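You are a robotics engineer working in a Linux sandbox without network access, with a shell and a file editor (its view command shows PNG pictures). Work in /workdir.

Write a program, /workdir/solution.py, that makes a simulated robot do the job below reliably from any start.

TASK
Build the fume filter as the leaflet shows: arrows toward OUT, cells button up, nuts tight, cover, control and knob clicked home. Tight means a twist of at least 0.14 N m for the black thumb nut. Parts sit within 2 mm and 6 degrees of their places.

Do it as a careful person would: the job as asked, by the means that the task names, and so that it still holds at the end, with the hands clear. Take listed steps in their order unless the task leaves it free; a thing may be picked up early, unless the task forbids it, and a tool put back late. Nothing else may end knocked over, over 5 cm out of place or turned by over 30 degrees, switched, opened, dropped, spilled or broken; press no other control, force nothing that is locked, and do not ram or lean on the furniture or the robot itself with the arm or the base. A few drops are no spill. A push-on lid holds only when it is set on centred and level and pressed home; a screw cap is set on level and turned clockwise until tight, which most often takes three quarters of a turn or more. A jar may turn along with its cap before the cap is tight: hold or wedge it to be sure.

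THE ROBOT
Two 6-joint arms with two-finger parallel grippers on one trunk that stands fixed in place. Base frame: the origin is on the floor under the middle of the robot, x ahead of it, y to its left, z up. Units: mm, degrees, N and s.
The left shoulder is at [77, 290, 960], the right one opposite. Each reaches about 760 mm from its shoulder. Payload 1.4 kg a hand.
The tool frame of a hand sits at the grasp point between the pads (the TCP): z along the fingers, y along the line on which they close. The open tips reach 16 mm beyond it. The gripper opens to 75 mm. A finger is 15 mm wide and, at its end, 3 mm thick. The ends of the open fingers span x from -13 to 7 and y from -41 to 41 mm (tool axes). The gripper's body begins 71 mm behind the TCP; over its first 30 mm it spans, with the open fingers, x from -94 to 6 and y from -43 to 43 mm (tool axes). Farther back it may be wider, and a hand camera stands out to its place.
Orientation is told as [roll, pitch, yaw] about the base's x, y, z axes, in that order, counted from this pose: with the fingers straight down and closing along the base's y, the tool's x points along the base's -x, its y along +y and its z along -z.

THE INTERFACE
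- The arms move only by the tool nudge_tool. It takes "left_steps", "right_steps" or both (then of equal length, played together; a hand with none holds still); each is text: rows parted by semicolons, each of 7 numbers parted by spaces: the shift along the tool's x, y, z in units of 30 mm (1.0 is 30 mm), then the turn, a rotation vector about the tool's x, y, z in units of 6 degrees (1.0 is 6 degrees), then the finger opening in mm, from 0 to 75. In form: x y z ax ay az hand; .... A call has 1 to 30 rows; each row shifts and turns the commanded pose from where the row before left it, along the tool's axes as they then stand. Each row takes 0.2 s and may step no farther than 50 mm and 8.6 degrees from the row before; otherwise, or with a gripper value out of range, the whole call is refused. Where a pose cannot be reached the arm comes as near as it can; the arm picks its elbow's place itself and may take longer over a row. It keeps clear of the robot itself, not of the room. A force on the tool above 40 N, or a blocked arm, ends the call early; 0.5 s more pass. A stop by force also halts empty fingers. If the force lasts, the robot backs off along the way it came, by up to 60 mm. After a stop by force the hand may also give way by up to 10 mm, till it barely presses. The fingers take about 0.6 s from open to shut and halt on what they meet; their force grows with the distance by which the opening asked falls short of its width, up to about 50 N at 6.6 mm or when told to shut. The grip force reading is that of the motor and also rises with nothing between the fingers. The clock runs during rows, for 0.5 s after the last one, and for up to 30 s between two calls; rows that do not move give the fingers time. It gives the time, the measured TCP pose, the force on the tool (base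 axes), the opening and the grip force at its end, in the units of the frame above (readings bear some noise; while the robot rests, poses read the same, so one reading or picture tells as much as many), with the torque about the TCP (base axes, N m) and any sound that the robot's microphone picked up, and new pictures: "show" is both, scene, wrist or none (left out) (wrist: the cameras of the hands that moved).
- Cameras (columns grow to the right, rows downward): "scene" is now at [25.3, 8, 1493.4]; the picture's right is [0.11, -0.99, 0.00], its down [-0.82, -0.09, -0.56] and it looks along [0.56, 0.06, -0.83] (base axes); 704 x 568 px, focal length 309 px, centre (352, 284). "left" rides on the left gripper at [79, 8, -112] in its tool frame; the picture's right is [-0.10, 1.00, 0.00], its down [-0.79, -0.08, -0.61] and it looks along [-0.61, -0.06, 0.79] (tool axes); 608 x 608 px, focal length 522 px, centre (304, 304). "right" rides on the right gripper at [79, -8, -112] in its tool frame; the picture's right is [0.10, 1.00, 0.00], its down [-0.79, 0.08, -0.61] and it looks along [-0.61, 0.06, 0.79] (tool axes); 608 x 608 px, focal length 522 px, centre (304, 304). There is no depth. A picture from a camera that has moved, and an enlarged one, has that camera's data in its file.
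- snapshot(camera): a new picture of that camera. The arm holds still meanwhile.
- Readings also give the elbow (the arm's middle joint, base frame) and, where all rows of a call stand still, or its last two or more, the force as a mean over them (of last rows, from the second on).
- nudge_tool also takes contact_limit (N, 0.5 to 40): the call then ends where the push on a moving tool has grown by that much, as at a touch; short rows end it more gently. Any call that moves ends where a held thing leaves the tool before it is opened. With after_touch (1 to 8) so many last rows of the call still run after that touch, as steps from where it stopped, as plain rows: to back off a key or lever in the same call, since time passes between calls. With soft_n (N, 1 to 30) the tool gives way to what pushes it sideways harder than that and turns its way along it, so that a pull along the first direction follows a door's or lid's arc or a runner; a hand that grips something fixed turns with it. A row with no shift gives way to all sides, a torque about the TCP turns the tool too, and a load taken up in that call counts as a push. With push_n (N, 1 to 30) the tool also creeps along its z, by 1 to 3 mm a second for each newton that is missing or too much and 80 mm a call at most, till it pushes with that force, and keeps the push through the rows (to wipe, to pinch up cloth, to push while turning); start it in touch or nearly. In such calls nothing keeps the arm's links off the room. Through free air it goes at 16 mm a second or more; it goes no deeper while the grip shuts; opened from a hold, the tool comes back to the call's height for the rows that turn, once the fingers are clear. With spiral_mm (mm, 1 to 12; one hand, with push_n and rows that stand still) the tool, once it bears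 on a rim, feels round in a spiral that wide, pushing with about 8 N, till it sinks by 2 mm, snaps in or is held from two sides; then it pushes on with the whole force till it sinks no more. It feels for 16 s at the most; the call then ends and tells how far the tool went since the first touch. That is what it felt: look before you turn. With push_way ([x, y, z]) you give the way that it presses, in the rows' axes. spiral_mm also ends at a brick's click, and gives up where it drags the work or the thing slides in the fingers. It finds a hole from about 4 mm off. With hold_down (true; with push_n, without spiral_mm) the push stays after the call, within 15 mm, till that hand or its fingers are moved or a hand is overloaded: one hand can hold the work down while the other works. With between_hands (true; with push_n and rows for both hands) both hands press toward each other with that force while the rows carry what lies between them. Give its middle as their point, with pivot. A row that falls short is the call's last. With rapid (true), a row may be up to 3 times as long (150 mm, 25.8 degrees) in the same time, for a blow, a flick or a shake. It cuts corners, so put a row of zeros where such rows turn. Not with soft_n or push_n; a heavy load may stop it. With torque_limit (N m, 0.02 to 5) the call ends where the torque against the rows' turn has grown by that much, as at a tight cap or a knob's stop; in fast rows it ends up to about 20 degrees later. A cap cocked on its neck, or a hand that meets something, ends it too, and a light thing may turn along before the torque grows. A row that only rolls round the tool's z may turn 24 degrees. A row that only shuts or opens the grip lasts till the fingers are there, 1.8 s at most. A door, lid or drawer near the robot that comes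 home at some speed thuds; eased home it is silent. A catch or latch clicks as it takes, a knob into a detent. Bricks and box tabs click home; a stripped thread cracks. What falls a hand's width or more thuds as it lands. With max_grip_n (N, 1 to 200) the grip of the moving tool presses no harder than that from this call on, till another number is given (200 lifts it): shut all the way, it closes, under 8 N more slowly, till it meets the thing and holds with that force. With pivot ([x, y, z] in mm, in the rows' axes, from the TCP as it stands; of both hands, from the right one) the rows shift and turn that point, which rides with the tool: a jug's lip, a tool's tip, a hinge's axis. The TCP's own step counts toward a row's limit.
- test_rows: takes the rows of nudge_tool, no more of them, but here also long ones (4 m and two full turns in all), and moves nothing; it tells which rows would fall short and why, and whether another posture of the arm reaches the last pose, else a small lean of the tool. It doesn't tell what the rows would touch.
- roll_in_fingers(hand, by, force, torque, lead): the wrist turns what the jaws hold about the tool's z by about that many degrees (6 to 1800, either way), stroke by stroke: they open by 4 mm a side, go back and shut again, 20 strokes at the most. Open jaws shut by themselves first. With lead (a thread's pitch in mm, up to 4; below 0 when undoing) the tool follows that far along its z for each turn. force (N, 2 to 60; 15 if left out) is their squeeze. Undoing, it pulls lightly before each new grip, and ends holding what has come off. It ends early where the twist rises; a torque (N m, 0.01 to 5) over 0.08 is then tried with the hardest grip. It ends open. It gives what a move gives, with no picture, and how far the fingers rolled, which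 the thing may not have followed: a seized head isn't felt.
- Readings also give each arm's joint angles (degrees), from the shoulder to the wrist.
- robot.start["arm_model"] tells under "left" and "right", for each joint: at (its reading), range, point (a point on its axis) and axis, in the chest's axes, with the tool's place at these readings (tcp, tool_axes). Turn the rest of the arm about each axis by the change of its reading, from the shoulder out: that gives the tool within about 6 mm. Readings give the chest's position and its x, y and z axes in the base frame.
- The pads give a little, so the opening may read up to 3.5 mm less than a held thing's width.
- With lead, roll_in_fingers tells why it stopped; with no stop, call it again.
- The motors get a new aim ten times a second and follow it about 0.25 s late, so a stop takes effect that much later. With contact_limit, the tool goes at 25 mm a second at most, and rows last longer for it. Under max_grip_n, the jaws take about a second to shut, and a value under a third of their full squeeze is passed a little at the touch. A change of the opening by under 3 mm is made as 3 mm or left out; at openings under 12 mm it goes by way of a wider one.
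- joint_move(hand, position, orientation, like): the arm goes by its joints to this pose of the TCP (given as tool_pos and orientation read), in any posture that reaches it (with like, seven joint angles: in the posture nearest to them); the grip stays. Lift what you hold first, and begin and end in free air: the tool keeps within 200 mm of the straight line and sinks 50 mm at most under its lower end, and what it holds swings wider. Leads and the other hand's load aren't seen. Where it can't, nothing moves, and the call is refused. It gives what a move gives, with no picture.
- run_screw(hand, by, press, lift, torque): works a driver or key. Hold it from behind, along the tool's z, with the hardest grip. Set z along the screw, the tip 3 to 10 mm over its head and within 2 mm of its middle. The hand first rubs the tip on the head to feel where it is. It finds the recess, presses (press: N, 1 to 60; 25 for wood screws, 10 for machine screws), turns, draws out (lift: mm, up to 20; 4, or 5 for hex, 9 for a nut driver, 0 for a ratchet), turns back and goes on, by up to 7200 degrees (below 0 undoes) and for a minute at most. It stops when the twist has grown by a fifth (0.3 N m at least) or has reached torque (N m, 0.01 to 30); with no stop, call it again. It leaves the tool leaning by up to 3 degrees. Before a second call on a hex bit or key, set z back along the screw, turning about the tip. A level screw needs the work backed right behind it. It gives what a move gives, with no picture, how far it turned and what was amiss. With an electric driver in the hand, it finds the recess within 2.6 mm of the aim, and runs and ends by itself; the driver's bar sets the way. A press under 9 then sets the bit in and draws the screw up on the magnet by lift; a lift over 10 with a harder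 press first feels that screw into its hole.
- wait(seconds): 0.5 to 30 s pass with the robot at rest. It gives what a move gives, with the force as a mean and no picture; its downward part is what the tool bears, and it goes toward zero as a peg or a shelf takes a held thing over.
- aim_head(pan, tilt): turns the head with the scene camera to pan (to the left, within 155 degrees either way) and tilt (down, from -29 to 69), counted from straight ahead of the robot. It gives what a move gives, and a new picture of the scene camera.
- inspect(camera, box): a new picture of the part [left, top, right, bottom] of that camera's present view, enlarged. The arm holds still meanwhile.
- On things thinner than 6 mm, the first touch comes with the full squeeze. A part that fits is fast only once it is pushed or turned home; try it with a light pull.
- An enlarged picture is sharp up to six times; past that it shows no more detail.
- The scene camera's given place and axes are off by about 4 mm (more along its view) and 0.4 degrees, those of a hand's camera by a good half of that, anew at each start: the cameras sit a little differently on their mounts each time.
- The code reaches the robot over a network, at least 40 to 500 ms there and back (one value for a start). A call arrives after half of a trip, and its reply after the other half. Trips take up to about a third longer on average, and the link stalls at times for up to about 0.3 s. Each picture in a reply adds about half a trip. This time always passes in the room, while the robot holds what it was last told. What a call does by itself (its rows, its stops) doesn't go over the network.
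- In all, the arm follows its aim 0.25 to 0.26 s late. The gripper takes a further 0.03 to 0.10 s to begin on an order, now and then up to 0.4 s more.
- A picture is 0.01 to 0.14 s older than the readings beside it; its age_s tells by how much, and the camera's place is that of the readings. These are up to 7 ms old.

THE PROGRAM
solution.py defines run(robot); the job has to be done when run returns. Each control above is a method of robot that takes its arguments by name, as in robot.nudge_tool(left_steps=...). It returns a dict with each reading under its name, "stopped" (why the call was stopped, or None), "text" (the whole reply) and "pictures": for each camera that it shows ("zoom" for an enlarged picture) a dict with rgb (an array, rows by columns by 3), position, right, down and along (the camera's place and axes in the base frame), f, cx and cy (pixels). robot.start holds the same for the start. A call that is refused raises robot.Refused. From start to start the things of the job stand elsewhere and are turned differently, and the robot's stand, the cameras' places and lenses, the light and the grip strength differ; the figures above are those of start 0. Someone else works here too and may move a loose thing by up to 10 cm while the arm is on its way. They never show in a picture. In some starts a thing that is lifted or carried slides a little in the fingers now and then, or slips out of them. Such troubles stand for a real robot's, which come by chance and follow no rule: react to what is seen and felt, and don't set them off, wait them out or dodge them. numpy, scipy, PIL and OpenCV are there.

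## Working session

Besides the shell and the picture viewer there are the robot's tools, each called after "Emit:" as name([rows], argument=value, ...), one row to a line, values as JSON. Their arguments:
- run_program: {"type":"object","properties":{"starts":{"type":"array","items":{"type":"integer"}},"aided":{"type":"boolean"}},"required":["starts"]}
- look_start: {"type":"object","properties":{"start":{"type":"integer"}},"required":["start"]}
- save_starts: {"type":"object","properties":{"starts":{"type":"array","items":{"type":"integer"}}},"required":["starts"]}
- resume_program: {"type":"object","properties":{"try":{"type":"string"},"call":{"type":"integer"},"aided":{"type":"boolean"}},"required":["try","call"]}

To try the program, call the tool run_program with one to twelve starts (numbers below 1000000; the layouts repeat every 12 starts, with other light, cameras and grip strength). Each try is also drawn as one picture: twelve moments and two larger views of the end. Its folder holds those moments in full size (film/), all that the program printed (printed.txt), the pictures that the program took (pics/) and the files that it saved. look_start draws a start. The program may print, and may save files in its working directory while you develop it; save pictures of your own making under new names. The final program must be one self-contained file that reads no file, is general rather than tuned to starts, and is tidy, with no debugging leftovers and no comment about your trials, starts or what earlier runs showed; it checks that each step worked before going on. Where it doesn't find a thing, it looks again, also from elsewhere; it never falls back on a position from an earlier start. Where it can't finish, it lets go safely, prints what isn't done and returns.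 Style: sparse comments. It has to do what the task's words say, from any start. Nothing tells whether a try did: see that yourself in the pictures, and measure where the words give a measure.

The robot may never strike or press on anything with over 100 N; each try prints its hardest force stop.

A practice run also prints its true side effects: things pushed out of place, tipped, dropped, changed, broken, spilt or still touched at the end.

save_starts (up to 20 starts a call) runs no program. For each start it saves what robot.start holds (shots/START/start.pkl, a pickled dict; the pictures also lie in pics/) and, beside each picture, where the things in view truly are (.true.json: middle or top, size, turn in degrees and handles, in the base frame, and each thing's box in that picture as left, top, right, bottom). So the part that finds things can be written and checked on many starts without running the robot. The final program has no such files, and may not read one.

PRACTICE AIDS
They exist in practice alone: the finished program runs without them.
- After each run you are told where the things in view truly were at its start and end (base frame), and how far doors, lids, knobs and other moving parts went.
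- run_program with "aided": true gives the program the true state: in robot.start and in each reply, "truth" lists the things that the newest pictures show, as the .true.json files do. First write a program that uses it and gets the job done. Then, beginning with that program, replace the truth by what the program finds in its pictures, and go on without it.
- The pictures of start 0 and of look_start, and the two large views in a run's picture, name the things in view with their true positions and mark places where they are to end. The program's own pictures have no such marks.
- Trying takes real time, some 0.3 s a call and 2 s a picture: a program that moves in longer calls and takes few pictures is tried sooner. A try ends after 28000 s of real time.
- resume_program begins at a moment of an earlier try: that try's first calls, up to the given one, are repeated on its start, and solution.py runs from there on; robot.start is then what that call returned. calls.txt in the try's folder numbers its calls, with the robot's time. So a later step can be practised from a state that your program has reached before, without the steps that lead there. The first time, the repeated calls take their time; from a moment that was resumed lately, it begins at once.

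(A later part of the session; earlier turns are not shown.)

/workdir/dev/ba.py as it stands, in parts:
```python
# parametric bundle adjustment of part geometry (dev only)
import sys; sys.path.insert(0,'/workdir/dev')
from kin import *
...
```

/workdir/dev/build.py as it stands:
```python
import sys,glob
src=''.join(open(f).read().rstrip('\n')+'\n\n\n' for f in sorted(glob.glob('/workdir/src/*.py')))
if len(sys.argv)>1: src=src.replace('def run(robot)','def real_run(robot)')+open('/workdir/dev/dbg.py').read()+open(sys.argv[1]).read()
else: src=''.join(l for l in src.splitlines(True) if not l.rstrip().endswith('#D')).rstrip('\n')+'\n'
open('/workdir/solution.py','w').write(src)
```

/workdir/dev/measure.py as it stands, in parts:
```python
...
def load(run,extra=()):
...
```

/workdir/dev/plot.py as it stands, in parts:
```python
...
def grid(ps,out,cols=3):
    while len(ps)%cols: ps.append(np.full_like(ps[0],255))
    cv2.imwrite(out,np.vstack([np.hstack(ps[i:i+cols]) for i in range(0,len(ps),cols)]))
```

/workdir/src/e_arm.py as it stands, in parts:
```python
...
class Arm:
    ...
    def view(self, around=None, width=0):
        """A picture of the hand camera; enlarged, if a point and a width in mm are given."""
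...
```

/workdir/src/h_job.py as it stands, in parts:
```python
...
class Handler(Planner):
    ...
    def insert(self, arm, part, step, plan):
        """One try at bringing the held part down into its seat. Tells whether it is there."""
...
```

```bash
cd /workdir && cat src/f_bench.py
```

```text
# ---------------------------------------------------------------- knowing the bench

KIT = (BASE, HOOD, COVER, PLEATED, DUST, CARBON, CARBON, KNOB, CELL, CELL, RING, RING, CONTROL, FAN,
       GRILLE, GRILLE, NUT, NUT)
GRID = np.dstack(np.meshgrid(np.arange(200, 900, 5.0), np.arange(-620, 620, 5.0), indexing='ij'))
SURE = 0.85
# how freely a fit may shift (mm) and turn (degrees) a part
SEATED, GUIDED = (0.4, 0.4, 0.3, 0.4, 0.4, 0.6), (0.15, 0.15, 3, 0.5, 0.5, 0.5)
ASKEW, LYING = (2, 2, 4, 3, 3, 3), (2.5, 2.5, 0.05, 0.05, 0.05, 2.5)
HIDDEN = (0.5, 0.5, 0.05, 0.05, 0.05, 0.3)
HELD, SLID = (0.6, 0.3, 0.6, 0.7, 0.8, 0.7), (1.5, 0.3, 1.5, 0.7, 2.5, 0.7)


class Bench:
    """Keeps track of where every part is."""

    def __init__(self, robot):
        self.robot = robot
        self.arms = [Arm(robot, side) for side in ('left', 'right')]
        self.parts, self.lost, self.missed, self.stale = [], {}, [], False
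        self.base, self.room, self.whole = None, None, None
        self.level = robot.start['chest position'][2] - 220

    @property
    def floor(self):
        return self.level + 100

    @property
    def steps(self):
        """What is left to do."""
        return [step for step in STEPS if not any(p.step is step and p.tight for p in self.parts)]

    def buried(self, step):
        """Whether a later part lies over the step's seat."""
        return any(p.step and p.step.covers(step) for p in self.parts)

    def turn_to(self, arm, opening):
        """Gives the bench over to this arm."""
        for other in self.arms:
            if other is not arm and not other.parked:
                other.park(self.floor)
        arm.opening, arm.parked = min(opening, 75), False

    def loose(self, kind=None):
        return [p for p in self.parts if p.parent is None and p is not self.base and kind in (None, p.kind)]

    def forget(self, part):
        self.parts.remove(part)
        self.lost[part.kind] = part.world

    def welcome(self, part, view, arms):
        """Takes in a part that has turned up. A panel has most likely tumbled no farther than it had to."""
        if part.kind in PANELS and part.kind in self.lost:
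            part.T = min((part.T @ A for A in ROLLS), key=lambda T: norm(offset(self.lost[part.kind], T)[3:]))
        self.parts.append(part)
        view.orient(part, self.parts + arms)
        return part

    def overview(self):
        """The bench as the head sees it, joined from two enlarged pictures."""
        whole = self.robot.snapshot(camera='scene')['pictures']['scene']
        view = self.whole = View(whole, Node(camera_frame(whole)))
        (_, bottom), (_, top), (middle, _) = view.project(np.array(
            [(240, 0, self.level), (820, 0, self.level + 50), (450, 30, self.level)]))[0]
        width = (bottom - top) * view.size[0] / view.size[1]
        a, b = (self.robot.inspect(camera='scene', box=[float(v) for v in (left, top, left + width, bottom)])
                ['pictures']['zoom'] for left in (middle - width, middle))
        return View({**a, 'rgb': np.hstack([a['rgb'], b['rgb']])}, Node(camera_frame(a)))

    def closeup(self, point, width):
        """An enlarged picture of the head camera, about width mm across."""
        u, depth = self.whole.project(point)
        half = width / 2 * self.whole.f / depth * self.whole.size / self.whole.size[0]
        u = np.clip(u, half, self.whole.size - half)
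        picture = self.robot.inspect(camera='scene', box=np.r_[u - half, u + half].tolist())['pictures']['zoom']
        return View(picture, Node(camera_frame(picture)))

    def survey(self):
        for arm in self.arms:
            arm.park(self.floor)
        if self.base is None:
            self.robot.aim_head(pan=0, tilt=54)
        view = self.overview()
        hands = [n for arm in self.arms for n in arm.body() + [arm.camera]]
        finder = Finder(view, self.level, hands)
        if self.base is None:
            self.base = finder.find(BASE, [], False)
            if self.base is None:
                raise Changed('the base is not to be seen')
            fit([view], [self.base], {self.base: (15, 15, 15, 0.05, 0.05, 2)}, hands, (1.5, 1, 1, 0.7, 0.7, 0.5))
            finder.level = self.level = self.base.T[2, 3]
            self.parts = [self.base]
        else:
            self.follow_base(finder)
        self.recheck(finder)
        self.search(finder)
        for part in self.loose():
            view.orient(part, self.parts + hands)
        if self.room is None:
            self.map_table(finder)
        if self.missed:
            self.audit(finder)
        self.stale = False
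        dbg.survey(self, view)  #D

    def follow_base(self, finder):
        """Finds the base again, with all that is built on it."""
        view, base, start = finder.view, self.base, self.base.T
        built = [p for p in self.parts if base in p.chain()]
        others, results = built + finder.arms, []
        for yaw, reach in [(0, 4), *itertools.product(range(-32, 33, 4), (48, 150)), (None, 4)]:
            if yaw is None and not (found := finder.find(BASE, [], False)):
                break
            base.T = found.T if yaw is None else start @ turn(2, yaw)
            u, n = (np.vstack([view.normals(p, view.contour(p, others))[k] for p in built])[::2] for k in (1, 2))
            miss = view.best_shift(u, n, reach)[0]
            miss += view.best_shift(u + miss, n, reach // 8 + 1)[0]
            base.T = frame(base.T[:3, :3], view.on_level(view.project(base.T[:3, 3])[0] + miss, self.level))
            fit([view], built, {base: (5, 5, 0.05, 0.05, 0.05, 4)}, others, (3, 2, 1.5, 1, 0.7, 0.7))
            shares, counts = np.array([view.support(p, others, 1.0) for p in built]).T
            results.append((shares @ counts / (counts.sum() + 1), base.T))
            dbg.say('  base?', yaw, results[-1][0], offset(start, base.T)) if yaw == 0 else None  #D
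            if results[0][0] > 0.6:
                break
        base.T = max(results, key=lambda r: r[0])[1]

    def recheck(self, finder):
        """Forgets the loose parts that are gone from their places."""
        for part in self.loose():
            trial = Part(part.kind, part.T)
            others = [p for p in self.parts if p is not part]
            if len(finder.view.contour(part, others + finder.arms)) < 0.4 * len(finder.view.contour(part, [])):
                continue
            fit([finder.view], [trial], {trial: (3, 3, 0.05, 0.1, 0.1, 3)}, others + finder.arms, (2, 1.5, 1, 0.7))
            if finder.merit(trial, finder.paint(part.kind.colour), others) < 0.55:
                self.forget(part)
            elif norm(offset(part.T, trial.T)) > 4:
                part.T = trial.T

    def missing(self):
        kinds = list(KIT)
        for part in self.parts:
            kinds.remove(part.kind)
        return kinds

    def search(self, finder):
        """At first all parts stand upright. What turns up later may have fallen, and is looked at more closely."""
        if self.room is None:
            for kind in self.missing():
                if (part := finder.find(kind, self.parts, False)) and part.merit > 0.75:
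                    self.parts.append(part)
        for kind in self.missing():
            self.spot(kind, finder)

    def spot(self, kind, finder):
        """Searches the head's view for a part that is not known yet."""
        refuted = []
        while len(refuted) < 3 and (rough := finder.find(kind, self.parts + refuted, True)):
            near = Finder(self.closeup(rough.T[:3, 3], 330), self.level, finder.arms)
            part = near.find(kind, self.parts, True)
            dbg.say('  refound', kind.name, rough.T[:3, 3], rough.T[2, :3], rough.merit, part and (part.T[:3, 3], part.T[2, :3], round(float(part.merit), 2)))  #D
            if part and part.merit > SURE:
                return self.welcome(part, near.view, finder.arms)
            refuted.append(rough)
        return None

    def look_around(self, kind):
        """Searches with the hand cameras for a part that the head does not see."""
        dbg.say('look around', kind.name)  #D
        for x, y, roll in itertools.product((420, 540), (100, -200, 330), (0, -60, 60)):
            arm = self.arms[y < 0]
            self.turn_to(arm, 75)
            arm.travel(arm.upright(np.array([x, y, self.level + 150]), roll), self.floor)
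            finder = Finder(self.look(arm, None), self.level, arm.body())
            if (part := finder.find(kind, self.parts, True)) and part.merit > SURE:
                return self.welcome(part, finder.view, arm.body())
        return None

    def unseen(self, parts):
        """Those of the built-in parts that the head does not see in their places."""
        view, start = self.closeup(self.base.T[:3, 3] + 40 * UP, 260), self.base.T
        built = [p for p in self.parts if self.base in p.chain()]
        fit([view], built, {self.base: (4, 4, 2, 0.5, 0.5, 2)}, self.parts, (3, 2, 1.5, 1, 0.7, 0.7))
        dbg.say('audit', [(p.kind.name[:5], *np.round(view.support(p, self.parts, 1.0), 2).tolist()) for p in parts])  #D
        shares = {p: view.support(p, self.parts, 1.0)[0] for p in parts}
        self.base.T = start
        return sorted((p for p in parts if shares[p] < 0.5), key=shares.get)

    def audit(self, finder):
        """Forgets the built-in parts that are missed in their places and turn up elsewhere."""
        for part in self.unseen([p for p in self.parts if p in self.missed]):
            if self.spot(part.kind, finder) or not self.buried(part.step) and self.look_around(part.kind):
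                dbg.say('STRAYED', part.kind.name)  #D
                self.forget(part)
        for part in self.missed:
            part.vouched = True
        self.missed = []

    def map_table(self, finder):
        """For each point of the grid, how far it is from the table's edge and from things that are not parts."""
        u, _ = finder.view.project(np.dstack([GRID, np.full(GRID.shape[:2], self.level)]))
        top = (finder.table > 0.5) | (swell(covered(finder.view, self.parts), 6) > 0)
        top = cv2.remap(top.astype(np.uint8), u.astype(np.float32), None, cv2.INTER_NEAREST)
        self.room = 5 * cv2.distanceTransform(cv2.medianBlur(top, 3), cv2.DIST_L2, 5)

    def room_at(self, P):
        i, j = np.clip((P[..., :2] - GRID[0, 0]) / 5 + 0.5, 0, np.array(self.room.shape) - 1).astype(int).T
        return self.room[i, j]

    # looking with a hand

    def align(self, view, arm, seen, others, reach, rolls):
        """Turns the hand's pose about its camera till the parts lie roughly on their pictures."""
        C, back, trials = arm.camera.world, inv(arm.camera.T), []
        edges = [(p, view.contour(p, others)) for p in seen]
        for roll in rolls:
            arm.hand.T = C @ turn(2, roll) @ back
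            u, n = (np.vstack([view.normals(p, E)[k] for p, E in edges]) for k in (1, 2))
            some = slice(None, None, len(u) // 400 + 1)
            miss, score = view.best_shift(u[some], n[some], reach)
            miss = miss / view.f / DEG
            trials.append((score, C @ turn(2, roll) @ turn(0, miss[1]) @ turn(1, -miss[0]) @ back))
        arm.hand.T = max(trials, key=lambda t: t[0])[1]

    def freedom(self, part):
        return SEATED if part.seat is not None else ASKEW if part.parent or leans(part.T) else LYING

    def best_of(self, view, part, guesses, freedom, others):
        """Fits the part from each guess and keeps the pose that the picture bears out best."""
        results = []
        for part.T in guesses:
            fit([view], [part], {part: freedom}, others, (3, 2, 1.5, 1, 0.7, 0.5))
            share, count = view.support(part, others)
            results.append((share * count / (count + 8), part.T))
        part.T = max(results, key=lambda r: r[0])[1]

    def height(self, view, part, seat, others):
        """How high over its seat the picture shows the part; infinite if it is not in its guide.
        The part is left as it is seen."""
        parent, found = part.parent, part.world
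        part.attach(self.base)
        self.best_of(view, part, [raised(seat, h) for h in (0, 3, 6, 10, 15, 20)], GUIDED, others)
        share, miss = view.support(part, others)[0], offset(seat, part.T)
        dbg.say('   sits', share, miss)  #D
        guided = share >= 0.4 and norm(miss[:2]) < 1.8 and norm(miss[3:5]) < 4
        if not guided:
            self.best_of(view, part, [inv(self.base.world) @ found, part.T], ASKEW, others)
        part.attach(parent)
        return miss[2] if guided else np.inf

    def check_load(self, view, load, others):
        """Finds how the load sits in the fingers. It is taken to have slid only where that fits clearly better."""
        start = load.T
        fit([view], [load], {load: HELD}, others, (1, 0.7, 0.5))
        steady, share = load.T, view.support(load, others)[0]
        self.best_of(view, load, [start], SLID, others)
        if max(share, view.support(load, others)[0]) < 0.6:
            slides = itertools.product((0, -7, 7), (0,), (0, -8, 8, 16), (0,), (0, -12, 12, -25, 25), (0,))
            self.best_of(view, load, [moved(start, np.array(x)) for x in slides], SLID, others)
        if view.support(load, others)[0] < share + 0.08:
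            load.T = steady

    def catch(self, view, part, others):
        """Searches the surroundings for a part on the table whose outline has not found its picture."""
        share, count = view.support(part, others)
        if share > 0.6 or count < 15:
            return False
        _, u, n, depth = view.normals(part, view.contour(part, others))
        miss, _ = view.best_shift(u, n, int(9 * view.f / depth.mean()))
        guess = frame(part.T[:3, :3], view.on_level(view.project(part.T[:3, 3])[0] + miss, part.T[2, 3]))
        self.best_of(view, part, [part.T] + [moved(guess, np.r_[[0] * 5, a]) for a in (0, -5, 5)], LYING, others)
        return view.support(part, others)[0] > share + 0.15

    def look(self, arm, target, around=None):
        """Measures the hand, its load and the parts in view against each other."""
        view, load = arm.view(), arm.load
        doubt = arm.expect()
        others = self.parts + arm.body()
        seen = [p for p in self.parts if p in (target, load) or len(view.contour(p, others)) > 10
                and view.project(p.world[:3, 3])[0][1] < 0.72 * view.size[1]]
        prior = {n: n.T for n in seen + [arm.hand]} | {p: p.seat for p in seen if p.seat is not None}
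        if load:
            self.check_load(view, load, others)
        unsure = bool(np.trace(doubt[3:, 3:]) > 1.5)
        if fixed := [p for p in seen if p is not load]:
            self.align(view, arm, fixed, others, *((72, (-4, -2, 0, 2, 4)) if unsure else (36, (-2, 0, 2))))
        free = {arm.hand: doubt} | {p: self.freedom(p) for p in fixed}
        if load and load.kind is HOOD and self.base in free:
            free[self.base] = HIDDEN
        C = fit([view], fixed, free, others, (4, 3, 3) * unsure + (2.5, 2, 1.5, 1, 0.7, 0.5), prior)
        loose = [p for p in seen if p in self.loose()]
        if any([self.catch(view, p, others) for p in loose]):
            C = fit([view], fixed, free, others, (1.5, 1, 1, 0.7, 0.7, 0.5), prior)
        support = {p: view.support(p, others) for p in seen}
        dbg.look(self, arm, [view], seen, others, support, prior)  #D
        self.missed += [p for p, (share, count) in support.items() if p.step and share < 0.4 and count > 25]
        gone = [p for p, (share, count) in support.items() if not p.step
                and (share < 0.35 if p in (target, load) else share < 0.2 and count > 30 and not p.vouched)]
        for part in gone:
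            self.stale = part.vouched = True
        if gone := [p for p in gone if target in loose or p in (target, load, self.base)]:
            for node, T in prior.items():
                node.T = T
            if target in gone and target not in (load, self.base):
                self.forget(target)
            raise Changed(f'the {gone[0].kind.name} is not where it was')
        arm.learn(C[arm.hand])
        if around is not None:
            view = arm.view(around, 100)
            before = {n: n.T for n in seen + [arm.hand]}  #D
            C = fit([view], seen, C | ({load: HELD} if load else {}), others, (0.6, 0.4, 0.3))
            dbg.look(self, arm, [view], seen, others, {target: view.support(target, others)}, before)  #D
            arm.learn(C[arm.hand])
        for part in set(loose) - {target}:
            if support[part][0] < 0.7 or support[part][1] < 30 or norm(part.T[:2, 3] - arm.hand.T[:2, 3]) > 200:
                part.T = prior[part]
        if self.base in seen and (target in loose or norm(self.base.T[:2, 3] - arm.hand.T[:2, 3]) > 160):
            self.base.T = prior[self.base]
        if target in loose and view.orient(target, others):
            raise Changed(f'the {target.kind.name} faces another way')
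        return view
```

```bash
cd /workdir && cat src/g_plan.py
```

```text
# ---------------------------------------------------------------- choosing grips and places

LEANS, STEEP = (0, 10, 20, 30, 36, 41, 45, 49, 53), -0.57
WALL = -460  # the wrists keep left of this, as the bench stands in a corner


class Grasp:
    """T is the hand's pose in the part's frame."""

    def __init__(self, T, width, cost):
        self.T, self.width, self.cost = T, width, cost


def upness(kind, T):
    """1 for a part that stands upright, 0 on its side, -1 on its head."""
    return max((T @ twin)[2, 2] for twin in kind.twins)


def rightings(part):
    """Quarter turns toward upright, each left short by as much as the part will tip by itself."""
    T, size, turns = levelled(part.world), part.kind.size, []
    k = abs(T[2, :3]).argmax()
    for axis, sign in itertools.product({0, 1, 2} - {k}, (1, -1)):
        if upness(part.kind, T @ turn(axis, 90 * sign)) > upness(part.kind, T) + 0.5:
            short = min(25, 0.45 * bearing((size[3 - k - axis], size[k])))
            turns.append(turn(axis, sign * (90 - short)))
    return turns


def grasps(part):
    """The ways to take a part from above as it lies."""
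    kind, axes = part.kind, np.eye(3)
    k = abs(part.world[2, :3]).argmax()
    up = axes[k] * np.sign(part.world[2, k])
    spins = kind is BASE or kind.is_round and k == 2
    middle, half = kind.handle
    ways = [turn(2, a)[:3, 0] for a in range(0, 360, 15)] if spins else [s * a for a in axes for s in (1, -1)]
    bite = kind.bite if k == 2 or kind in PANELS and k == 1 else min(2 * half[k] - 1.5, half[k] + 6, 16)
    for across in (w for w in ways if abs(w @ up) < 0.5):
        along = np.cross(up, across)
        width, length = (2 * half[0], 0) if spins else (2 * abs(across) @ half, abs(along) @ half)
        slides = (0, 0.5, -0.5, 1, -1) if length > 16 else (0,) if upness(kind, part.world) > 0.9 else (0, 1, -1)
        for lean, sign, slide in itertools.product(LEANS, (1, -1), slides) if width < 62 else ():
            if lean or sign > 0:
                R = frame(np.c_[along, across, -up]) @ turn(1, sign * lean)
                low = (apply(R, [(-6, 0, TIP), (7, 0, TIP)]) @ up).min()
                side = slide * (length - 7 if length > 16 else 2.5) - apply(R, (0, 0, TIP - 5)) @ along
                R[:3, 3] = middle + along * side + up * (half[k] - bite - low)
                yield Grasp(R, width, lean / 12 + abs(slide) + 2 * (k == 2 and width > 40))


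def gap(a, b, within=25.0):
    """About how far two placed shapes are apart."""
    T = inv(b.world) @ a.world
    if norm(apply(T, a.shape.mid) - b.shape.mid) > a.shape.radius + b.shape.radius + within:
        return within
    return min(b.shape.distance(apply(T, a.shape.edges[::2, :3]), within).min(),
               a.shape.distance(apply(inv(T), b.shape.edges[::2, :3]), within).min())


def strain(arm, T, lift=40):
    """The cost of a hand's pose that is come down on from lift above; None if it is out of reach."""
    if T[2, 2] > STEEP or apply(T, (-44, 0, -300))[1] < WALL or not within(arm.joints(T, 0), -6):
        return None
    q, above = arm.joints(T), arm.joints(raised(T, lift))
    if not (within(q) and within(above)):
        return None
    return (q[5] / 70) ** 2 + ((q[4] - 90) / 35) ** 2 + (max(0, 65 - above[2]) / 16) ** 2 + max(0, above[3] - 76) / 5


def cost_of(plan):
    return plan.cost if plan else np.inf


class Planner(Bench):
    def __init__(self, robot):
        super().__init__(robot)
        self.balked = []  # poses of the hand from which a part could not be taken

    def over_clutter(self, arm, T, opening):
        """Whether the hand at T hangs low over things on the table that are not parts."""
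        P = np.vstack([apply(n.T, n.shape.edges[::3, :3]) for n in arm.body(T, opening)])
        front = GRID[(self.room > 40).any(1).argmax(), 0, 0]
        return (self.room_at(P[(P[:, 2] < self.level + 60) & (P[:, 0] > front)]) < 10).any()

    def clearance(self, arm, T, opening, parts, within=12.0):
        """The least room round the hand at T. The palm and the camera are given 8 mm more than the fingers."""
        least = within
        for piece, spare in zip(arm.body(T, opening), (0, 0, 8, 8)):
            for part in parts:
                least = min(least, gap(piece, part, within + spare) - spare)
            if spare:
                least = min(least, apply(piece.T, piece.shape.corners)[:, 2].min() - self.level - spare)
        return least

    def take_cost(self, arm, part, T, grasp):
        """What it costs to take or leave the part at T with this grasp, and the opening to do it with."""
        hand = T @ grasp.T
        cost = strain(arm, hand)
        if cost is None or apply(hand, FINGERS[0].corners)[:, 2].min() < self.level + 0.7:
            return None
        if self.clearance(arm, hand, grasp.width + 12, [Node(T, shape=part.shape)]) < 1:
            return None
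        others = [p for p in self.parts if p is not part]
        options = [(min(self.clearance(arm, hand, opening, others), (opening - grasp.width) / 2 + 2), opening)
                   for opening in {min(grasp.width + spare, 75) for spare in (9, 18)}]
        room, opening = max(options)
        if room <= 2.5:
            return None
        cost += 12 * self.over_clutter(arm, hand, opening) + 4 * sum(norm(offset(A, hand)) < 20 for A in self.balked)
        return cost + 14 / room - 1.2, opening

    def seat_cost(self, arm, part, step, grasp):
        """The cheapest of the part's right poses on the base for this grasp: cost, seat, height of letting go."""
        if part.kind in PANELS and grasp.width > 40:
            return None
        others = [p for p in self.parts if p is not part]
        blind = 3 * (grasp.width > 40)  # held by its length, a part hides its seat from the camera
        spins = range(0, 360, 15) if part.kind.is_round else (0,)
        options = []
        for seat in (step.seat @ turn(2, a) @ twin for a in spins for twin in part.kind.twins):
            hand = self.base.world @ seat @ grasp.T
            if hand[2, 2] < -np.cos(step.lean * DEG) and (cost := strain(arm, hand, step.entry + 30)) is not None:
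                options.append((cost + blind, seat, hand))
        best = None
        for cost, seat, hand in sorted(options, key=lambda o: o[0]):
            if best and cost >= best[0]:
                break
            for lift in np.arange(0, step.drop + 0.1, 1.5):
                room = self.clearance(arm, raised(hand, lift), grasp.width + 6, others, 8)
                if room > (4 if 0 < lift < step.drop - 1.5 else 1.4):
                    total = cost + 6 / room - 0.75 * (lift == 0) - 3 * (lift > 0)
                    best = min(best or (np.inf,), (max(total, cost), seat, lift), key=lambda o: o[0])
                    break
        return best

    def takes(self, part, T):
        """Arms and grasps that reach the part at T, cheapest first by what is quickly told."""
        stand_in = Part(part.kind, T)
        options = [(g.cost + cost, arm, g) for g in grasps(stand_in) for arm in self.arms
                   if (cost := strain(arm, T @ g.T)) is not None]
        return sorted(options, key=lambda o: o[0])

    def direct(self, part, T, step):
        """The best way to bring the part from T to its seat in one grip, or None."""
        best = None
        for rough, arm, grasp in self.takes(part, T):
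            if best and rough >= best.cost - 0.5:
                break
            if (take := self.take_cost(arm, part, T, grasp)) and (put := self.seat_cost(arm, part, step, grasp)):
                cost = grasp.cost + take[0] + put[0]
                if best is None or cost < best.cost:
                    best = SimpleNamespace(cost=cost, arm=arm, grasp=grasp, opening=take[1], seat=put[1], lift=put[2])
        return best

    def spots(self, part, avoid=()):
        """Free places on the table near the robot, the best first."""
        P = GRID[::3, ::3].reshape(-1, 2)
        P = np.c_[P, np.full(len(P), self.level + 5)]
        radius = norm(part.kind.size[:2] if upness(part.kind, part.world) > 0.9 else part.kind.size) / 2
        room = self.room_at(P) - 25
        for other in [p for p in self.parts if p is not part] + list(avoid):
            room = np.minimum(room, other.shape.distance(apply(inv(other.world), P), 150.0))
        room -= radius
        far = np.hypot(P[:, 0] - 60, abs(P[:, 1]) - 300)
        cost = norm(P - part.world[:3, 3], axis=1) / 150 + abs(far - 380) / 60 - np.minimum(room, 45) / 12
        chosen = []
        for k in np.argsort(cost):
            if room[k] > 12 and -370 < P[k, 1] < 480 and all(norm(P[k] - c) > 60 for c in chosen):
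                chosen.append(P[k])
        return chosen[:10]

    def places(self, part, avoid=(), turns=(np.eye(4),)):
        """Ranked poses in which the part could lie on the free places, after one of the turns."""
        return [(0.3 * k, resting(part.kind, turn(2, yaw) @ levelled(part.world) @ A, x, y, self.level))
                for k, (x, y, _) in enumerate(self.spots(part, avoid)) for yaw in range(0, 360, 30) for A in turns]

    def detour(self, part, places, onward=lambda T: 2):
        """The best way to set the part down on one of the places. onward: what it costs to go on from there."""
        later, best, tried = {}, None, 0
        for rough, arm, grasp in self.takes(part, part.world):
            if best and (rough >= best.cost - 2 or tried > 5):
                break
            if all((T @ grasp.T)[2, 2] > STEEP for _, T in places[:4]):
                continue
            if not (take := self.take_cost(arm, part, part.world, grasp)):
                continue
            tried += 1
            options = [(grasp.cost + take[0] + rank + cost, k) for k, (rank, T) in enumerate(places)
                       if (cost := strain(arm, T @ grasp.T)) is not None]
            for cost, k in sorted(options)[:25]:
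                if best and cost >= best.cost - 2:
                    break
                T = places[k][1]
                if put := self.take_cost(arm, part, T, grasp):
                    later[k] = later[k] if k in later else onward(T)
                    if (cost := grasp.cost + take[0] + places[k][0] + put[0] + later[k]) < cost_of(best):
                        best = SimpleNamespace(cost=cost, arm=arm, grasp=grasp, opening=take[1], T=T, release=put[1])
        return best

    def staging(self, part, step):
        """The best way to set the part down where it can be seated from."""
        return self.detour(part, self.places(part), lambda T: cost_of(self.direct(part, T, step)))

    def righting(self, part):
        """The best way to turn a fallen part a quarter toward upright, or else to lay it where that can be done."""
        turns, now = rightings(part), levelled(part.world)
        useful = [g for g in grasps(part) if any((now @ A @ g.T)[2, 2] < STEEP for A in turns)]

        def onward(T):
            options = [(g.cost + cost, arm, g) for g in useful for arm in self.arms
                       if (T @ g.T)[2, 0] < 0 and (cost := strain(arm, T @ g.T)) is not None]
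            return next((cost for cost, arm, g in sorted(options, key=lambda o: o[0])[:12]
                         if self.take_cost(arm, part, T, g)), np.inf)

        plan = self.detour(part, self.places(part, turns=turns))
        return plan if cost_of(plan) < 18 else min(plan, self.detour(part, self.places(part), onward), key=cost_of)

    def obstacles(self, part):
        """The fewest loose parts that keep a hand from this one, and the room which that hand needs."""
        fixed = [p for p in self.parts if p not in self.loose() and p is not part]
        options = []
        for rough, arm, grasp in self.takes(part, part.world)[:40]:
            hand = part.world @ grasp.T
            if self.clearance(arm, hand, grasp.width + 12, fixed) > 3:
                found = [p for p in self.loose() if p is not part
                         and self.clearance(arm, hand, grasp.width + 12, [p]) < 5]
                if found:
                    options.append((rough + 4 * len(found), found, arm.body(hand, grasp.width + 12)))
        return min(options, key=lambda o: o[0])[1:] if options else ([], [])
```

```bash
cd /workdir && python dev/build.py && python /tmp/lint.py; md5sum solution.py; wc -l solution.py; diff /tmp/final_v1.py solution.py; grep -n "open(\|dbg\|truth\|pickle" solution.py | head; cp solution.py /tmp/final_v2.py; cp solution.py dev/final_v2.py
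```

```text
lines 1999 long [] False False False False False
unused defs ['run']
unused names ['_']
undefined []
attrs never read set()
[] 0
e4756587b20b83a947c1463d01d125a1  solution.py
1999 solution.py
319c319
< STEPS += [Step(RING, (0, CHANNEL + y, 65), 19) for y in (POST, -POST)]
---
> STEPS += [Step(RING, (0, CHANNEL + y, 65), 19, caught=5) for y in (POST, -POST)]
1666,1669c1666,1672
<         options = [(rank + cost, T) for rank, T in self.places(part) if (cost := strain(arm, T @ grasp.T)) is not None]
<         for _, T in sorted(options, key=lambda o: o[0]):
<             if put := self.take_cost(arm, part, T, grasp):
<                 return self.put_down(arm, T, put[1])
---
>         for tilt in (np.eye(4), inv(levelled(part.world)) @ part.world):
>             options = [(rank + cost, T) for rank, T in self.places(part, turns=[tilt])
>                        if (cost := strain(arm, T @ grasp.T)) is not None]
>             for _, T in sorted(options, key=lambda o: o[0]):
>                 T = raised(T, self.level + 1 - arm.lowest(T @ grasp.T))
>                 if put := self.take_cost(arm, part, T, grasp):
>                     return self.put_down(arm, T, put[1])
1798a1802,1803
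>             if part.kind is RING:  # it swings in the fingers if it is pushed about
>                 raise Changed('the ring has caught on its stud')
```

Emit:
run_program(starts=[1012,1013,1014,1015,1016,1017])

```text
start 1012: the program ran to its end; ended at 2160 s after 1272 calls; force stops 0; side effects: none; picture: runs/050_start1012/film.png
truly, at the start (base frame, mm): filter base middle [594.0, 56.0, 780.0], turned -97.0 degrees; filter grille middle [531.0, 347.0, 765.0], turned -98.0 degrees; dust filter middle [450.0, 196.0, 765.0], turned -66.0 degrees; pleated filter middle [496.0, 443.0, 765.0], turned -59.0 degrees; carbon cartridge middle [459.0, 316.0, 765.0], turned -94.0 degrees; carbon cartridge middle [561.0, 201.0, 765.0], turned -118.0 degrees; filter fan middle [676.0, 247.0, 765.0], turned -85.0 degrees; filter grille middle [606.0, 326.0, 765.0], turned -72.0 degrees; filter hood middle [646.0, -138.0, 764.0], turned -64.0 degrees; damper ring middle [485.0, -123.0, 744.0], turned -105.0 degrees; battery cell middle [368.0, 94.0, 758.0], turned -114.0 degrees; damper ring middle [527.0, -125.0, 744.0], turned -98.0 degrees; battery cell middle [475.0, 134.0, 758.0], turned -121.0 degrees; black thumb nut middle [521.0, -217.0, 747.0], turned -60.0 degrees; black thumb nut middle [571.0, -297.0, 747.0], turned -91.0 degrees; cell cover middle [451.0, -276.0, 752.0], turned -88.0 degrees
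truly, at the end (base frame, mm): filter base middle [429.0, -56.0, 780.0], turned -136.0 degrees; filter grille middle [478.0, -21.0, 771.0], turned -136.0 degrees; dust filter middle [467.0, -32.0, 771.0], turned -136.0 degrees; pleated filter middle [452.0, -47.0, 771.0], turned -136.0 degrees; carbon cartridge middle [435.0, -63.0, 771.0], turned -136.0 degrees; carbon cartridge middle [422.0, -76.0, 771.0], turned -136.0 degrees; filter grille middle [393.0, -104.0, 771.0], turned -136.0 degrees; filter hood middle [437.0, -63.0, 790.0], turned -136.0 degrees; damper ring middle [466.0, -94.0, 805.0], turned -48.0 degrees; battery cell middle [417.0, -1.0, 764.0], turned -50.0 degrees; damper ring middle [407.0, -33.0, 805.0], turned -24.0 degrees; battery cell middle [435.0, 16.0, 764.0], turned -98.0 degrees; black thumb nut middle [465.0, -93.0, 815.0], turned -32.0 degrees; black thumb nut middle [406.0, -33.0, 815.0], turned -134.0 degrees; cell cover middle [426.0, 7.0, 773.0], turned -136.0 degrees; speed control middle [365.0, -53.0, 761.0], turned -135.0 degrees
The filter is built.

start 1013: the program ran to its end; ended at 2816 s after 1501 calls; force stops 0; side effects: none; picture: runs/050_start1013/film.png
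truly, at the start (base frame, mm): filter base middle [555.0, 21.0, 780.0], turned -59.0 degrees; filter grille middle [588.0, 335.0, 765.0], turned -75.0 degrees; dust filter middle [414.0, 207.0, 765.0], turned -108.0 degrees; pleated filter middle [658.0, 330.0, 765.0], turned -87.0 degrees; carbon cartridge middle [455.0, 289.0, 765.0], turned -56.0 degrees; carbon cartridge middle [560.0, 242.0, 765.0], turned -96.0 degrees; filter fan middle [666.0, 181.0, 765.0], turned -74.0 degrees; filter grille middle [735.0, 252.0, 765.0], turned -65.0 degrees; filter hood middle [692.0, -213.0, 764.0], turned -94.0 degrees; damper ring middle [501.0, -140.0, 744.0], turned -108.0 degrees; battery cell middle [557.0, 156.0, 758.0], turned -57.0 degrees; damper ring middle [575.0, -174.0, 744.0], turned -72.0 degrees; battery cell middle [473.0, 159.0, 758.0], turned -120.0 degrees; black thumb nut middle [398.0, -313.0, 747.0], turned -65.0 degrees; cell cover middle [469.0, -318.0, 752.0], turned -77.0 degrees; speed control middle [385.0, -71.0, 755.0], turned -99.0 degrees
truly, at the end (base frame, mm): filter base middle [430.0, -55.0, 780.0], turned -133.0 degrees; filter grille middle [396.0, -105.0, 771.0], turned -134.0 degrees; filter hood middle [438.0, -62.0, 790.0], turned -134.0 degrees; damper ring middle [469.0, -91.0, 805.0], turned -96.0 degrees; damper ring middle [407.0, -33.0, 805.0], turned -54.0 degrees; black thumb nut middle [407.0, -33.0, 815.0], turned 34.0 degrees; black thumb nut middle [468.0, -91.0, 815.0], turned -121.0 degrees; cell cover middle [425.0, 8.0, 773.0], turned 46.0 degrees; speed control middle [366.0, -55.0, 761.0], turned 47.0 degrees; speed knob middle [366.0, -55.0, 774.0], turned -53.0 degrees; scrap tray middle [605.0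, 600.0, 754.0], turned -90.0 degrees
The filter is built.

start 1014: the program ran to its end; ended at 2314 s after 1491 calls; force stops 0; side effects: none; picture: runs/050_start1014/film.png
truly, at the start (base frame, mm): filter base middle [605.0, 55.0, 780.0], turned -97.0 degrees; filter grille middle [474.0, 361.0, 765.0], turned -69.0 degrees; dust filter middle [490.0, 116.0, 765.0], turned -81.0 degrees; pleated filter middle [577.0, 353.0, 765.0], turned -107.0 degrees; carbon cartridge middle [419.0, 252.0, 765.0], turned -88.0 degrees; carbon cartridge middle [686.0, 193.0, 765.0], turned -65.0 degrees; filter fan middle [543.0, 296.0, 765.0], turned -81.0 degrees; filter grille middle [692.0, 268.0, 765.0], turned -114.0 degrees; filter hood middle [725.0, -200.0, 764.0], turned -87.0 degrees; damper ring middle [615.0, -113.0, 744.0], turned -72.0 degrees; battery cell middle [533.0, 222.0, 758.0], turned -82.0 degrees; damper ring middle [487.0, -241.0, 744.0], turned -129.0 degrees; battery cell middle [419.0, 142.0, 758.0], turned -97.0 degrees; black thumb nut middle [562.0, -154.0, 747.0], turned -104.0 degrees; black thumb nut middle [467.0, -368.0, 747.0], turned -62.0 degrees; cell cover middle [381.0, -202.0, 752.0], turned -65.0 degrees
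truly, at the end (base frame, mm): filter base middle [418.0, -66.0, 780.0], turned -134.0 degrees; filter grille middle [466.0, -30.0, 771.0], turned -133.0 degrees; dust filter middle [456.0, -41.0, 771.0], turned -134.0 degrees; pleated filter middle [441.0, -57.0, 771.0], turned -133.0 degrees; carbon cartridge middle [425.0, -74.0, 771.0], turned -134.0 degrees; carbon cartridge middle [412.0, -87.0, 771.0], turned -134.0 degrees; filter fan middle [397.0, -103.0, 771.0], turned -134.0 degrees; filter grille middle [385.0, -116.0, 771.0], turned -134.0 degrees; filter hood middle [426.0, -74.0, 790.0], turned -134.0 degrees; damper ring middle [396.0, -45.0, 805.0], turned -26.0 degrees; battery cell middle [422.0, 6.0, 764.0], turned -56.0 degrees; damper ring middle [457.0, -103.0, 805.0], turned -83.0 degrees; battery cell middle [404.0, -14.0, 764.0], turned -47.0 degrees; black thumb nut middle [395.0, -44.0, 815.0], turned 34.0 degrees; black thumb nut middle [456.0, -102.0, 815.0], turned 4.0 degrees; cell cover middle [413.0, -4.0, 773.0], turned 46.0 degrees
The filter is built.

start 1015: the program ran to its end; ended at 2615 s after 1357 calls; force stops 0; side effects: none; picture: runs/050_start1015/film.png
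truly, at the start (base frame, mm): filter base middle [619.0, 21.0, 780.0], turned -99.0 degrees; filter grille middle [438.0, 332.0, 765.0], turned -86.0 degrees; dust filter middle [480.0, 275.0, 765.0], turned -106.0 degrees; pleated filter middle [553.0, 247.0, 765.0], turned -95.0 degrees; carbon cartridge middle [383.0, 289.0, 765.0], turned -55.0 degrees; carbon cartridge middle [616.0, 205.0, 765.0], turned -104.0 degrees; filter fan middle [652.0, 288.0, 765.0], turned -80.0 degrees; filter grille middle [610.0, 157.0, 765.0], turned -65.0 degrees; filter hood middle [668.0, -189.0, 764.0], turned -97.0 degrees; damper ring middle [501.0, -102.0, 744.0], turned -99.0 degrees; battery cell middle [493.0, 40.0, 758.0], turned -66.0 degrees; damper ring middle [416.0, -154.0, 744.0], turned -119.0 degrees; battery cell middle [517.0, 200.0, 758.0], turned -75.0 degrees; black thumb nut middle [624.0, -322.0, 747.0], turned -116.0 degrees; black thumb nut middle [434.0, -310.0, 747.0], turned -122.0 degrees; cell cover middle [469.0, -253.0, 752.0], turned -89.0 degrees
truly, at the end (base frame, mm): filter base middle [420.0, -70.0, 780.0], turned -135.0 degrees; filter grille middle [469.0, -35.0, 771.0], turned -135.0 degrees; dust filter middle [459.0, -46.0, 771.0], turned -135.0 degrees; pleated filter middle [443.0, -61.0, 771.0], turned -135.0 degrees; carbon cartridge middle [413.0, -91.0, 771.0], turned -135.0 degrees; carbon cartridge middle [427.0, -77.0, 771.0], turned -135.0 degrees; filter fan middle [399.0, -106.0, 771.0], turned -135.0 degrees; filter grille middle [385.0, -119.0, 771.0], turned -135.0 degrees; filter hood middle [428.0, -77.0, 790.0], turned -136.0 degrees; damper ring middle [397.0, -47.0, 805.0], turned -83.0 degrees; battery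 cell middle [407.0, -17.0, 764.0], turned -12.0 degrees; damper ring middle [458.0, -107.0, 805.0], turned -85.0 degrees; battery cell middle [425.0, 2.0, 764.0], turned -46.0 degrees; black thumb nut middle [398.0, -47.0, 815.0], turned -75.0 degrees; black thumb nut middle [457.0, -106.0, 815.0], turned -71.0 degrees; cell cover middle [416.0, -7.0, 773.0], turned -135.0 degrees
The filter is built.

start 1016: the program ran to its end; ended at 2048 s after 1295 calls; force stops 0; side effects: none; picture: runs/050_start1016/film.png
truly, at the start (base frame, mm): filter base middle [502.0, 67.0, 780.0], turned -98.0 degrees; filter grille middle [362.0, 351.0, 765.0], turned -51.0 degrees; dust filter middle [332.0, 238.0, 765.0], turned -62.0 degrees; pleated filter middle [605.0, 395.0, 765.0], turned -79.0 degrees; carbon cartridge middle [505.0, 213.0, 765.0], turned -87.0 degrees; carbon cartridge middle [533.0, 293.0, 765.0], turned -78.0 degrees; filter fan middle [614.0, 251.0, 765.0], turned -101.0 degrees; filter grille middle [572.0, 209.0, 765.0], turned -77.0 degrees; filter hood middle [606.0, -205.0, 764.0], turned -94.0 degrees; damper ring middle [526.0, -82.0, 744.0], turned -90.0 degrees; battery cell middle [317.0, 124.0, 758.0], turned -82.0 degrees; damper ring middle [433.0, -47.0, 744.0], turned -118.0 degrees; battery cell middle [405.0, 212.0, 758.0], turned -67.0 degrees; black thumb nut middle [514.0, -193.0, 747.0], turned -96.0 degrees; black thumb nut middle [473.0, -312.0, 747.0], turned -67.0 degrees; cell cover middle [340.0, -194.0, 752.0], turned -84.0 degrees
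truly, at the end (base frame, mm): filter base middle [391.0, -60.0, 780.0], turned -134.0 degrees; filter grille middle [357.0, -109.0, 771.0], turned -134.0 degrees; filter hood middle [399.0, -67.0, 790.0], turned -134.0 degrees; damper ring middle [369.0, -38.0, 805.0], turned -101.0 degrees; damper ring middle [430.0, -96.0, 805.0], turned -117.0 degrees; black thumb nut middle [368.0, -37.0, 815.0], turned -130.0 degrees; black thumb nut middle [429.0, -96.0, 815.0], turned -41.0 degrees; cell cover middle [387.0, 3.0, 773.0], turned -134.0 degrees; speed control middle [327.0, -59.0, 761.0], turned 46.0 degrees; speed knob middle [327.0, -59.0, 774.0], turned -55.0 degrees; scrap tray middle [555.0, 650.0, 754.0], turned -90.0 degrees
The filter is built.

start 1017: the program ran to its end; ended at 2598 s after 1349 calls; force stops 0; side effects: none; picture: runs/050_start1017/film.png
truly, at the start (base frame, mm): filter base middle [564.0, -13.0, 780.0], turned -79.0 degrees; filter grille middle [572.0, 229.0, 765.0], turned -93.0 degrees; dust filter middle [529.0, 110.0, 765.0], turned -122.0 degrees; pleated filter middle [559.0, 384.0, 765.0], turned -127.0 degrees; carbon cartridge middle [503.0, 275.0, 765.0], turned -57.0 degrees; carbon cartridge middle [638.0, 205.0, 765.0], turned -102.0 degrees; filter fan middle [595.0, 285.0, 765.0], turned -65.0 degrees; filter grille middle [604.0, 135.0, 765.0], turned -75.0 degrees; filter hood middle [672.0, -253.0, 764.0], turned -104.0 degrees; battery cell middle [498.0, 163.0, 758.0], turned -64.0 degrees; damper ring middle [501.0, -153.0, 744.0], turned -73.0 degrees; battery cell middle [377.0, -43.0, 758.0], turned -95.0 degrees; black thumb nut middle [575.0, -185.0, 747.0], turned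 -97.0 degrees; black thumb nut middle [570.0, -286.0, 747.0], turned -112.0 degrees; cell cover middle [477.0, -301.0, 752.0], turned -74.0 degrees; speed control middle [429.0, -224.0, 755.0], turned -119.0 degrees
truly, at the end (base frame, mm): filter base middle [422.0, -53.0, 780.0], turned -135.0 degrees; filter grille middle [472.0, -18.0, 771.0], turned -135.0 degrees; dust filter middle [461.0, -28.0, 771.0], turned -135.0 degrees; pleated filter middle [446.0, -43.0, 771.0], turned -135.0 degrees; carbon cartridge middle [429.0, -60.0, 771.0], turned -135.0 degrees; carbon cartridge middle [416.0, -73.0, 771.0], turned -135.0 degrees; filter fan middle [401.0, -88.0, 771.0], turned -135.0 degrees; filter grille middle [387.0, -102.0, 771.0], turned -135.0 degrees; filter hood middle [430.0, -60.0, 790.0], turned -134.0 degrees; damper ring middle [460.0, -90.0, 805.0], turned -9.0 degrees; battery cell middle [428.0, 19.0, 764.0], turned -58.0 degrees; damper ring middle [400.0, -30.0, 805.0], turned 45.0 degrees; battery cell middle [410.0, 1.0, 764.0], turned -40.0 degrees; black thumb nut middle [400.0, -30.0, 815.0], turned -146.0 degrees; black thumb nut middle [459.0, -90.0, 815.0], turned -135.0 degrees; cell cover middle [419.0, 10.0, 773.0], turned 46.0 degrees
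The filter is built.
```

```bash
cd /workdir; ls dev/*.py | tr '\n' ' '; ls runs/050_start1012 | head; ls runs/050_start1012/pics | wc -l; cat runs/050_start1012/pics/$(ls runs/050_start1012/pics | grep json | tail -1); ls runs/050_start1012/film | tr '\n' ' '
```

```text
dev/ba.py dev/ba_base.py dev/ba_base2.py dev/build.py dev/calls.py dev/data.py dev/dbg.py dev/dims.py dev/ed.py dev/final_v2.py dev/fing.py dev/grid.py dev/kin.py dev/lib0.py dev/measure.py dev/mont.py dev/plot.py dev/replay.py dev/shapes_par.py dev/t_fall.py dev/t_find.py dev/t_hood.py dev/t_hood2.py dev/t_hood3.py dev/t_jump.py dev/t_miss.py dev/t_nut.py dev/t_plan.py dev/t_ring.py dev/t_room.py dev/x1.py dev/x2.py dev/x3.py dev/x4.py dev/x5.py dev/x6.py calls.txt
film
film.png
pics
printed.txt
solution.py
406
{"position": [505.2, -144.6, 943.1], "right": [-0.794, -0.6054, -0.0554], "down": [-0.5174, 0.625, 0.5844], "along": [-0.3192, 0.4927, -0.8096], "f": 521.8, "cx": 304.0, "cy": 304.0, "age_s": 0.068}00_0s.png 01_48s.png 02_121s.png 03_190s.png 04_373s.png 05_568s.png 06_777s.png 07_960s.png 08_1313s.png 09_1616s.png 10_2097s.png 11_2160s.png 
```

```bash
cd /workdir && cat > dev/verify.py <<'EOF'
"""verify.py RUN start:x,y,yaw ... -> /tmp/m.jpg : per start, the last hand picture before the cover, before the hood, and the last close view."""
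import sys, glob, json, cv2, numpy as np
sys.path.insert(0, '/workdir/dev'); from grid import grid
def proj(c, P):
    d = np.asarray(P, float) - c['position']; z = d @ c['along']
    return np.c_[c['cx'] + c['f'] * (d @ c['right']) / z, c['cy'] + c['f'] * (d @ c['down']) / z], z
def hue_at(im, u):
    h, w = im.shape[:2]; u = u[(u[:, 0] > 0) & (u[:, 0] < w - 1) & (u[:, 1] > 0) & (u[:, 1] < h - 1)].astype(int)
    return cv2.cvtColor(im, cv2.COLOR_BGR2HSV)[u[:, 1], u[:, 0]]
def crop(im, c, P, mm, name):
    u, z = proj(c, [P]); half = mm / 2 * c['f'] / z[0]
    M = np.array([[200 / half, 0, 200 - u[0, 0] * 200 / half], [0, 200 / half, 200 - u[0, 1] * 200 / half]])
    out = cv2.warpAffine(im, M, (400, 400), flags=cv2.INTER_CUBIC)
    out = (255 * (out / 255.) ** 0.75).astype(np.uint8)
    cv2.putText(out, name, (3, 12), 0, .45, (0, 255, 255)); return out
tiles = []
for arg in sys.argv[2:]:
    s, rest = arg.split(':'); x, y, yaw = map(float, rest.split(',')); a = np.radians(yaw)
    W = lambda p: np.array([x + p[0] * np.cos(a) - p[1] * np.sin(a), y + p[0] * np.sin(a) + p[1] * np.cos(a), 740 + p[2]])
    files = sorted(glob.glob(f'runs/{sys.argv[1]}_start{s}/pics/*.png'), key=lambda f: int(f.split('/')[-1].split('_')[0]))
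    pics = [(f, json.load(open(f[:-3] + 'json'))) for f in files if not f.endswith('scene.png')]
    best = {}
    for f, c in pics:
        if c['position'][2] > 1200: best['head'] = f, c; continue
        im = None
        for key, P, pts, lo, hi in (('cells', (-42, -47, 40), [(-42 + i, -47 + j, 44) for i in (-15, 0, 15) for j in (-6, 6)], 118, 160),
                                    ('panels', (0, 10, 56), [(i, 10 + j, 56) for i in (-2, 2, 17, 21) for j in (-12, 0, 12)], 4, 24)):
            u, z = proj(c, [W(P)])
            if z[0] < 0 or abs(u[0, 0] - 304) > 230 or not 50 < u[0, 1] < 400 or c['f'] > 600: continue
            im = cv2.imread(f) if im is None else im
            t = hue_at(im, proj(c, [W(p) for p in pts])[0])
            if len(t) and ((t[:, 0] > lo) & (t[:, 0] < hi) & (t[:, 1] > 60)).mean() > (0.1 if key == 'cells' else 0.75):
                if key == 'panels':
                    hs = cv2.cvtColor(im, cv2.COLOR_BGR2HSV)[150:450, 150:450]
                    if ((hs[..., 0] > 80) & (hs[..., 0] < 95) & (hs[..., 1] > 120)).mean() > 0.1: continue
                best[key] = f, c
        best['last'] = f, c
    for key, P, mm in (('cells', (-42, -47, 35), 100), ('panels', (0, 5, 50), 190), ('last', (20, -25, 45), 170), ('head', (0, 0, 45), 230)):
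        if key in best:
            f, c = best[key]; tiles.append(crop(cv2.imread(f), c, W(P), mm, f'{s} {key} ' + f.split('/')[-1][:-4]))
        else: tiles.append(np.zeros((400, 400, 3), np.uint8))
grid(tiles, 4)
EOF
python dev/verify.py 050 1012:429,-56,-136 1013:430,-55,-133 1014:418,-66,-134 && cp /tmp/m.jpg /tmp/m1.jpg && python dev/verify.py 050 1015:420,-70,-135 1016:391,-60,-134 1017:422,-53,-135 && cp /tmp/m.jpg /tmp/m2.jpg
```

```text
(no output)
```

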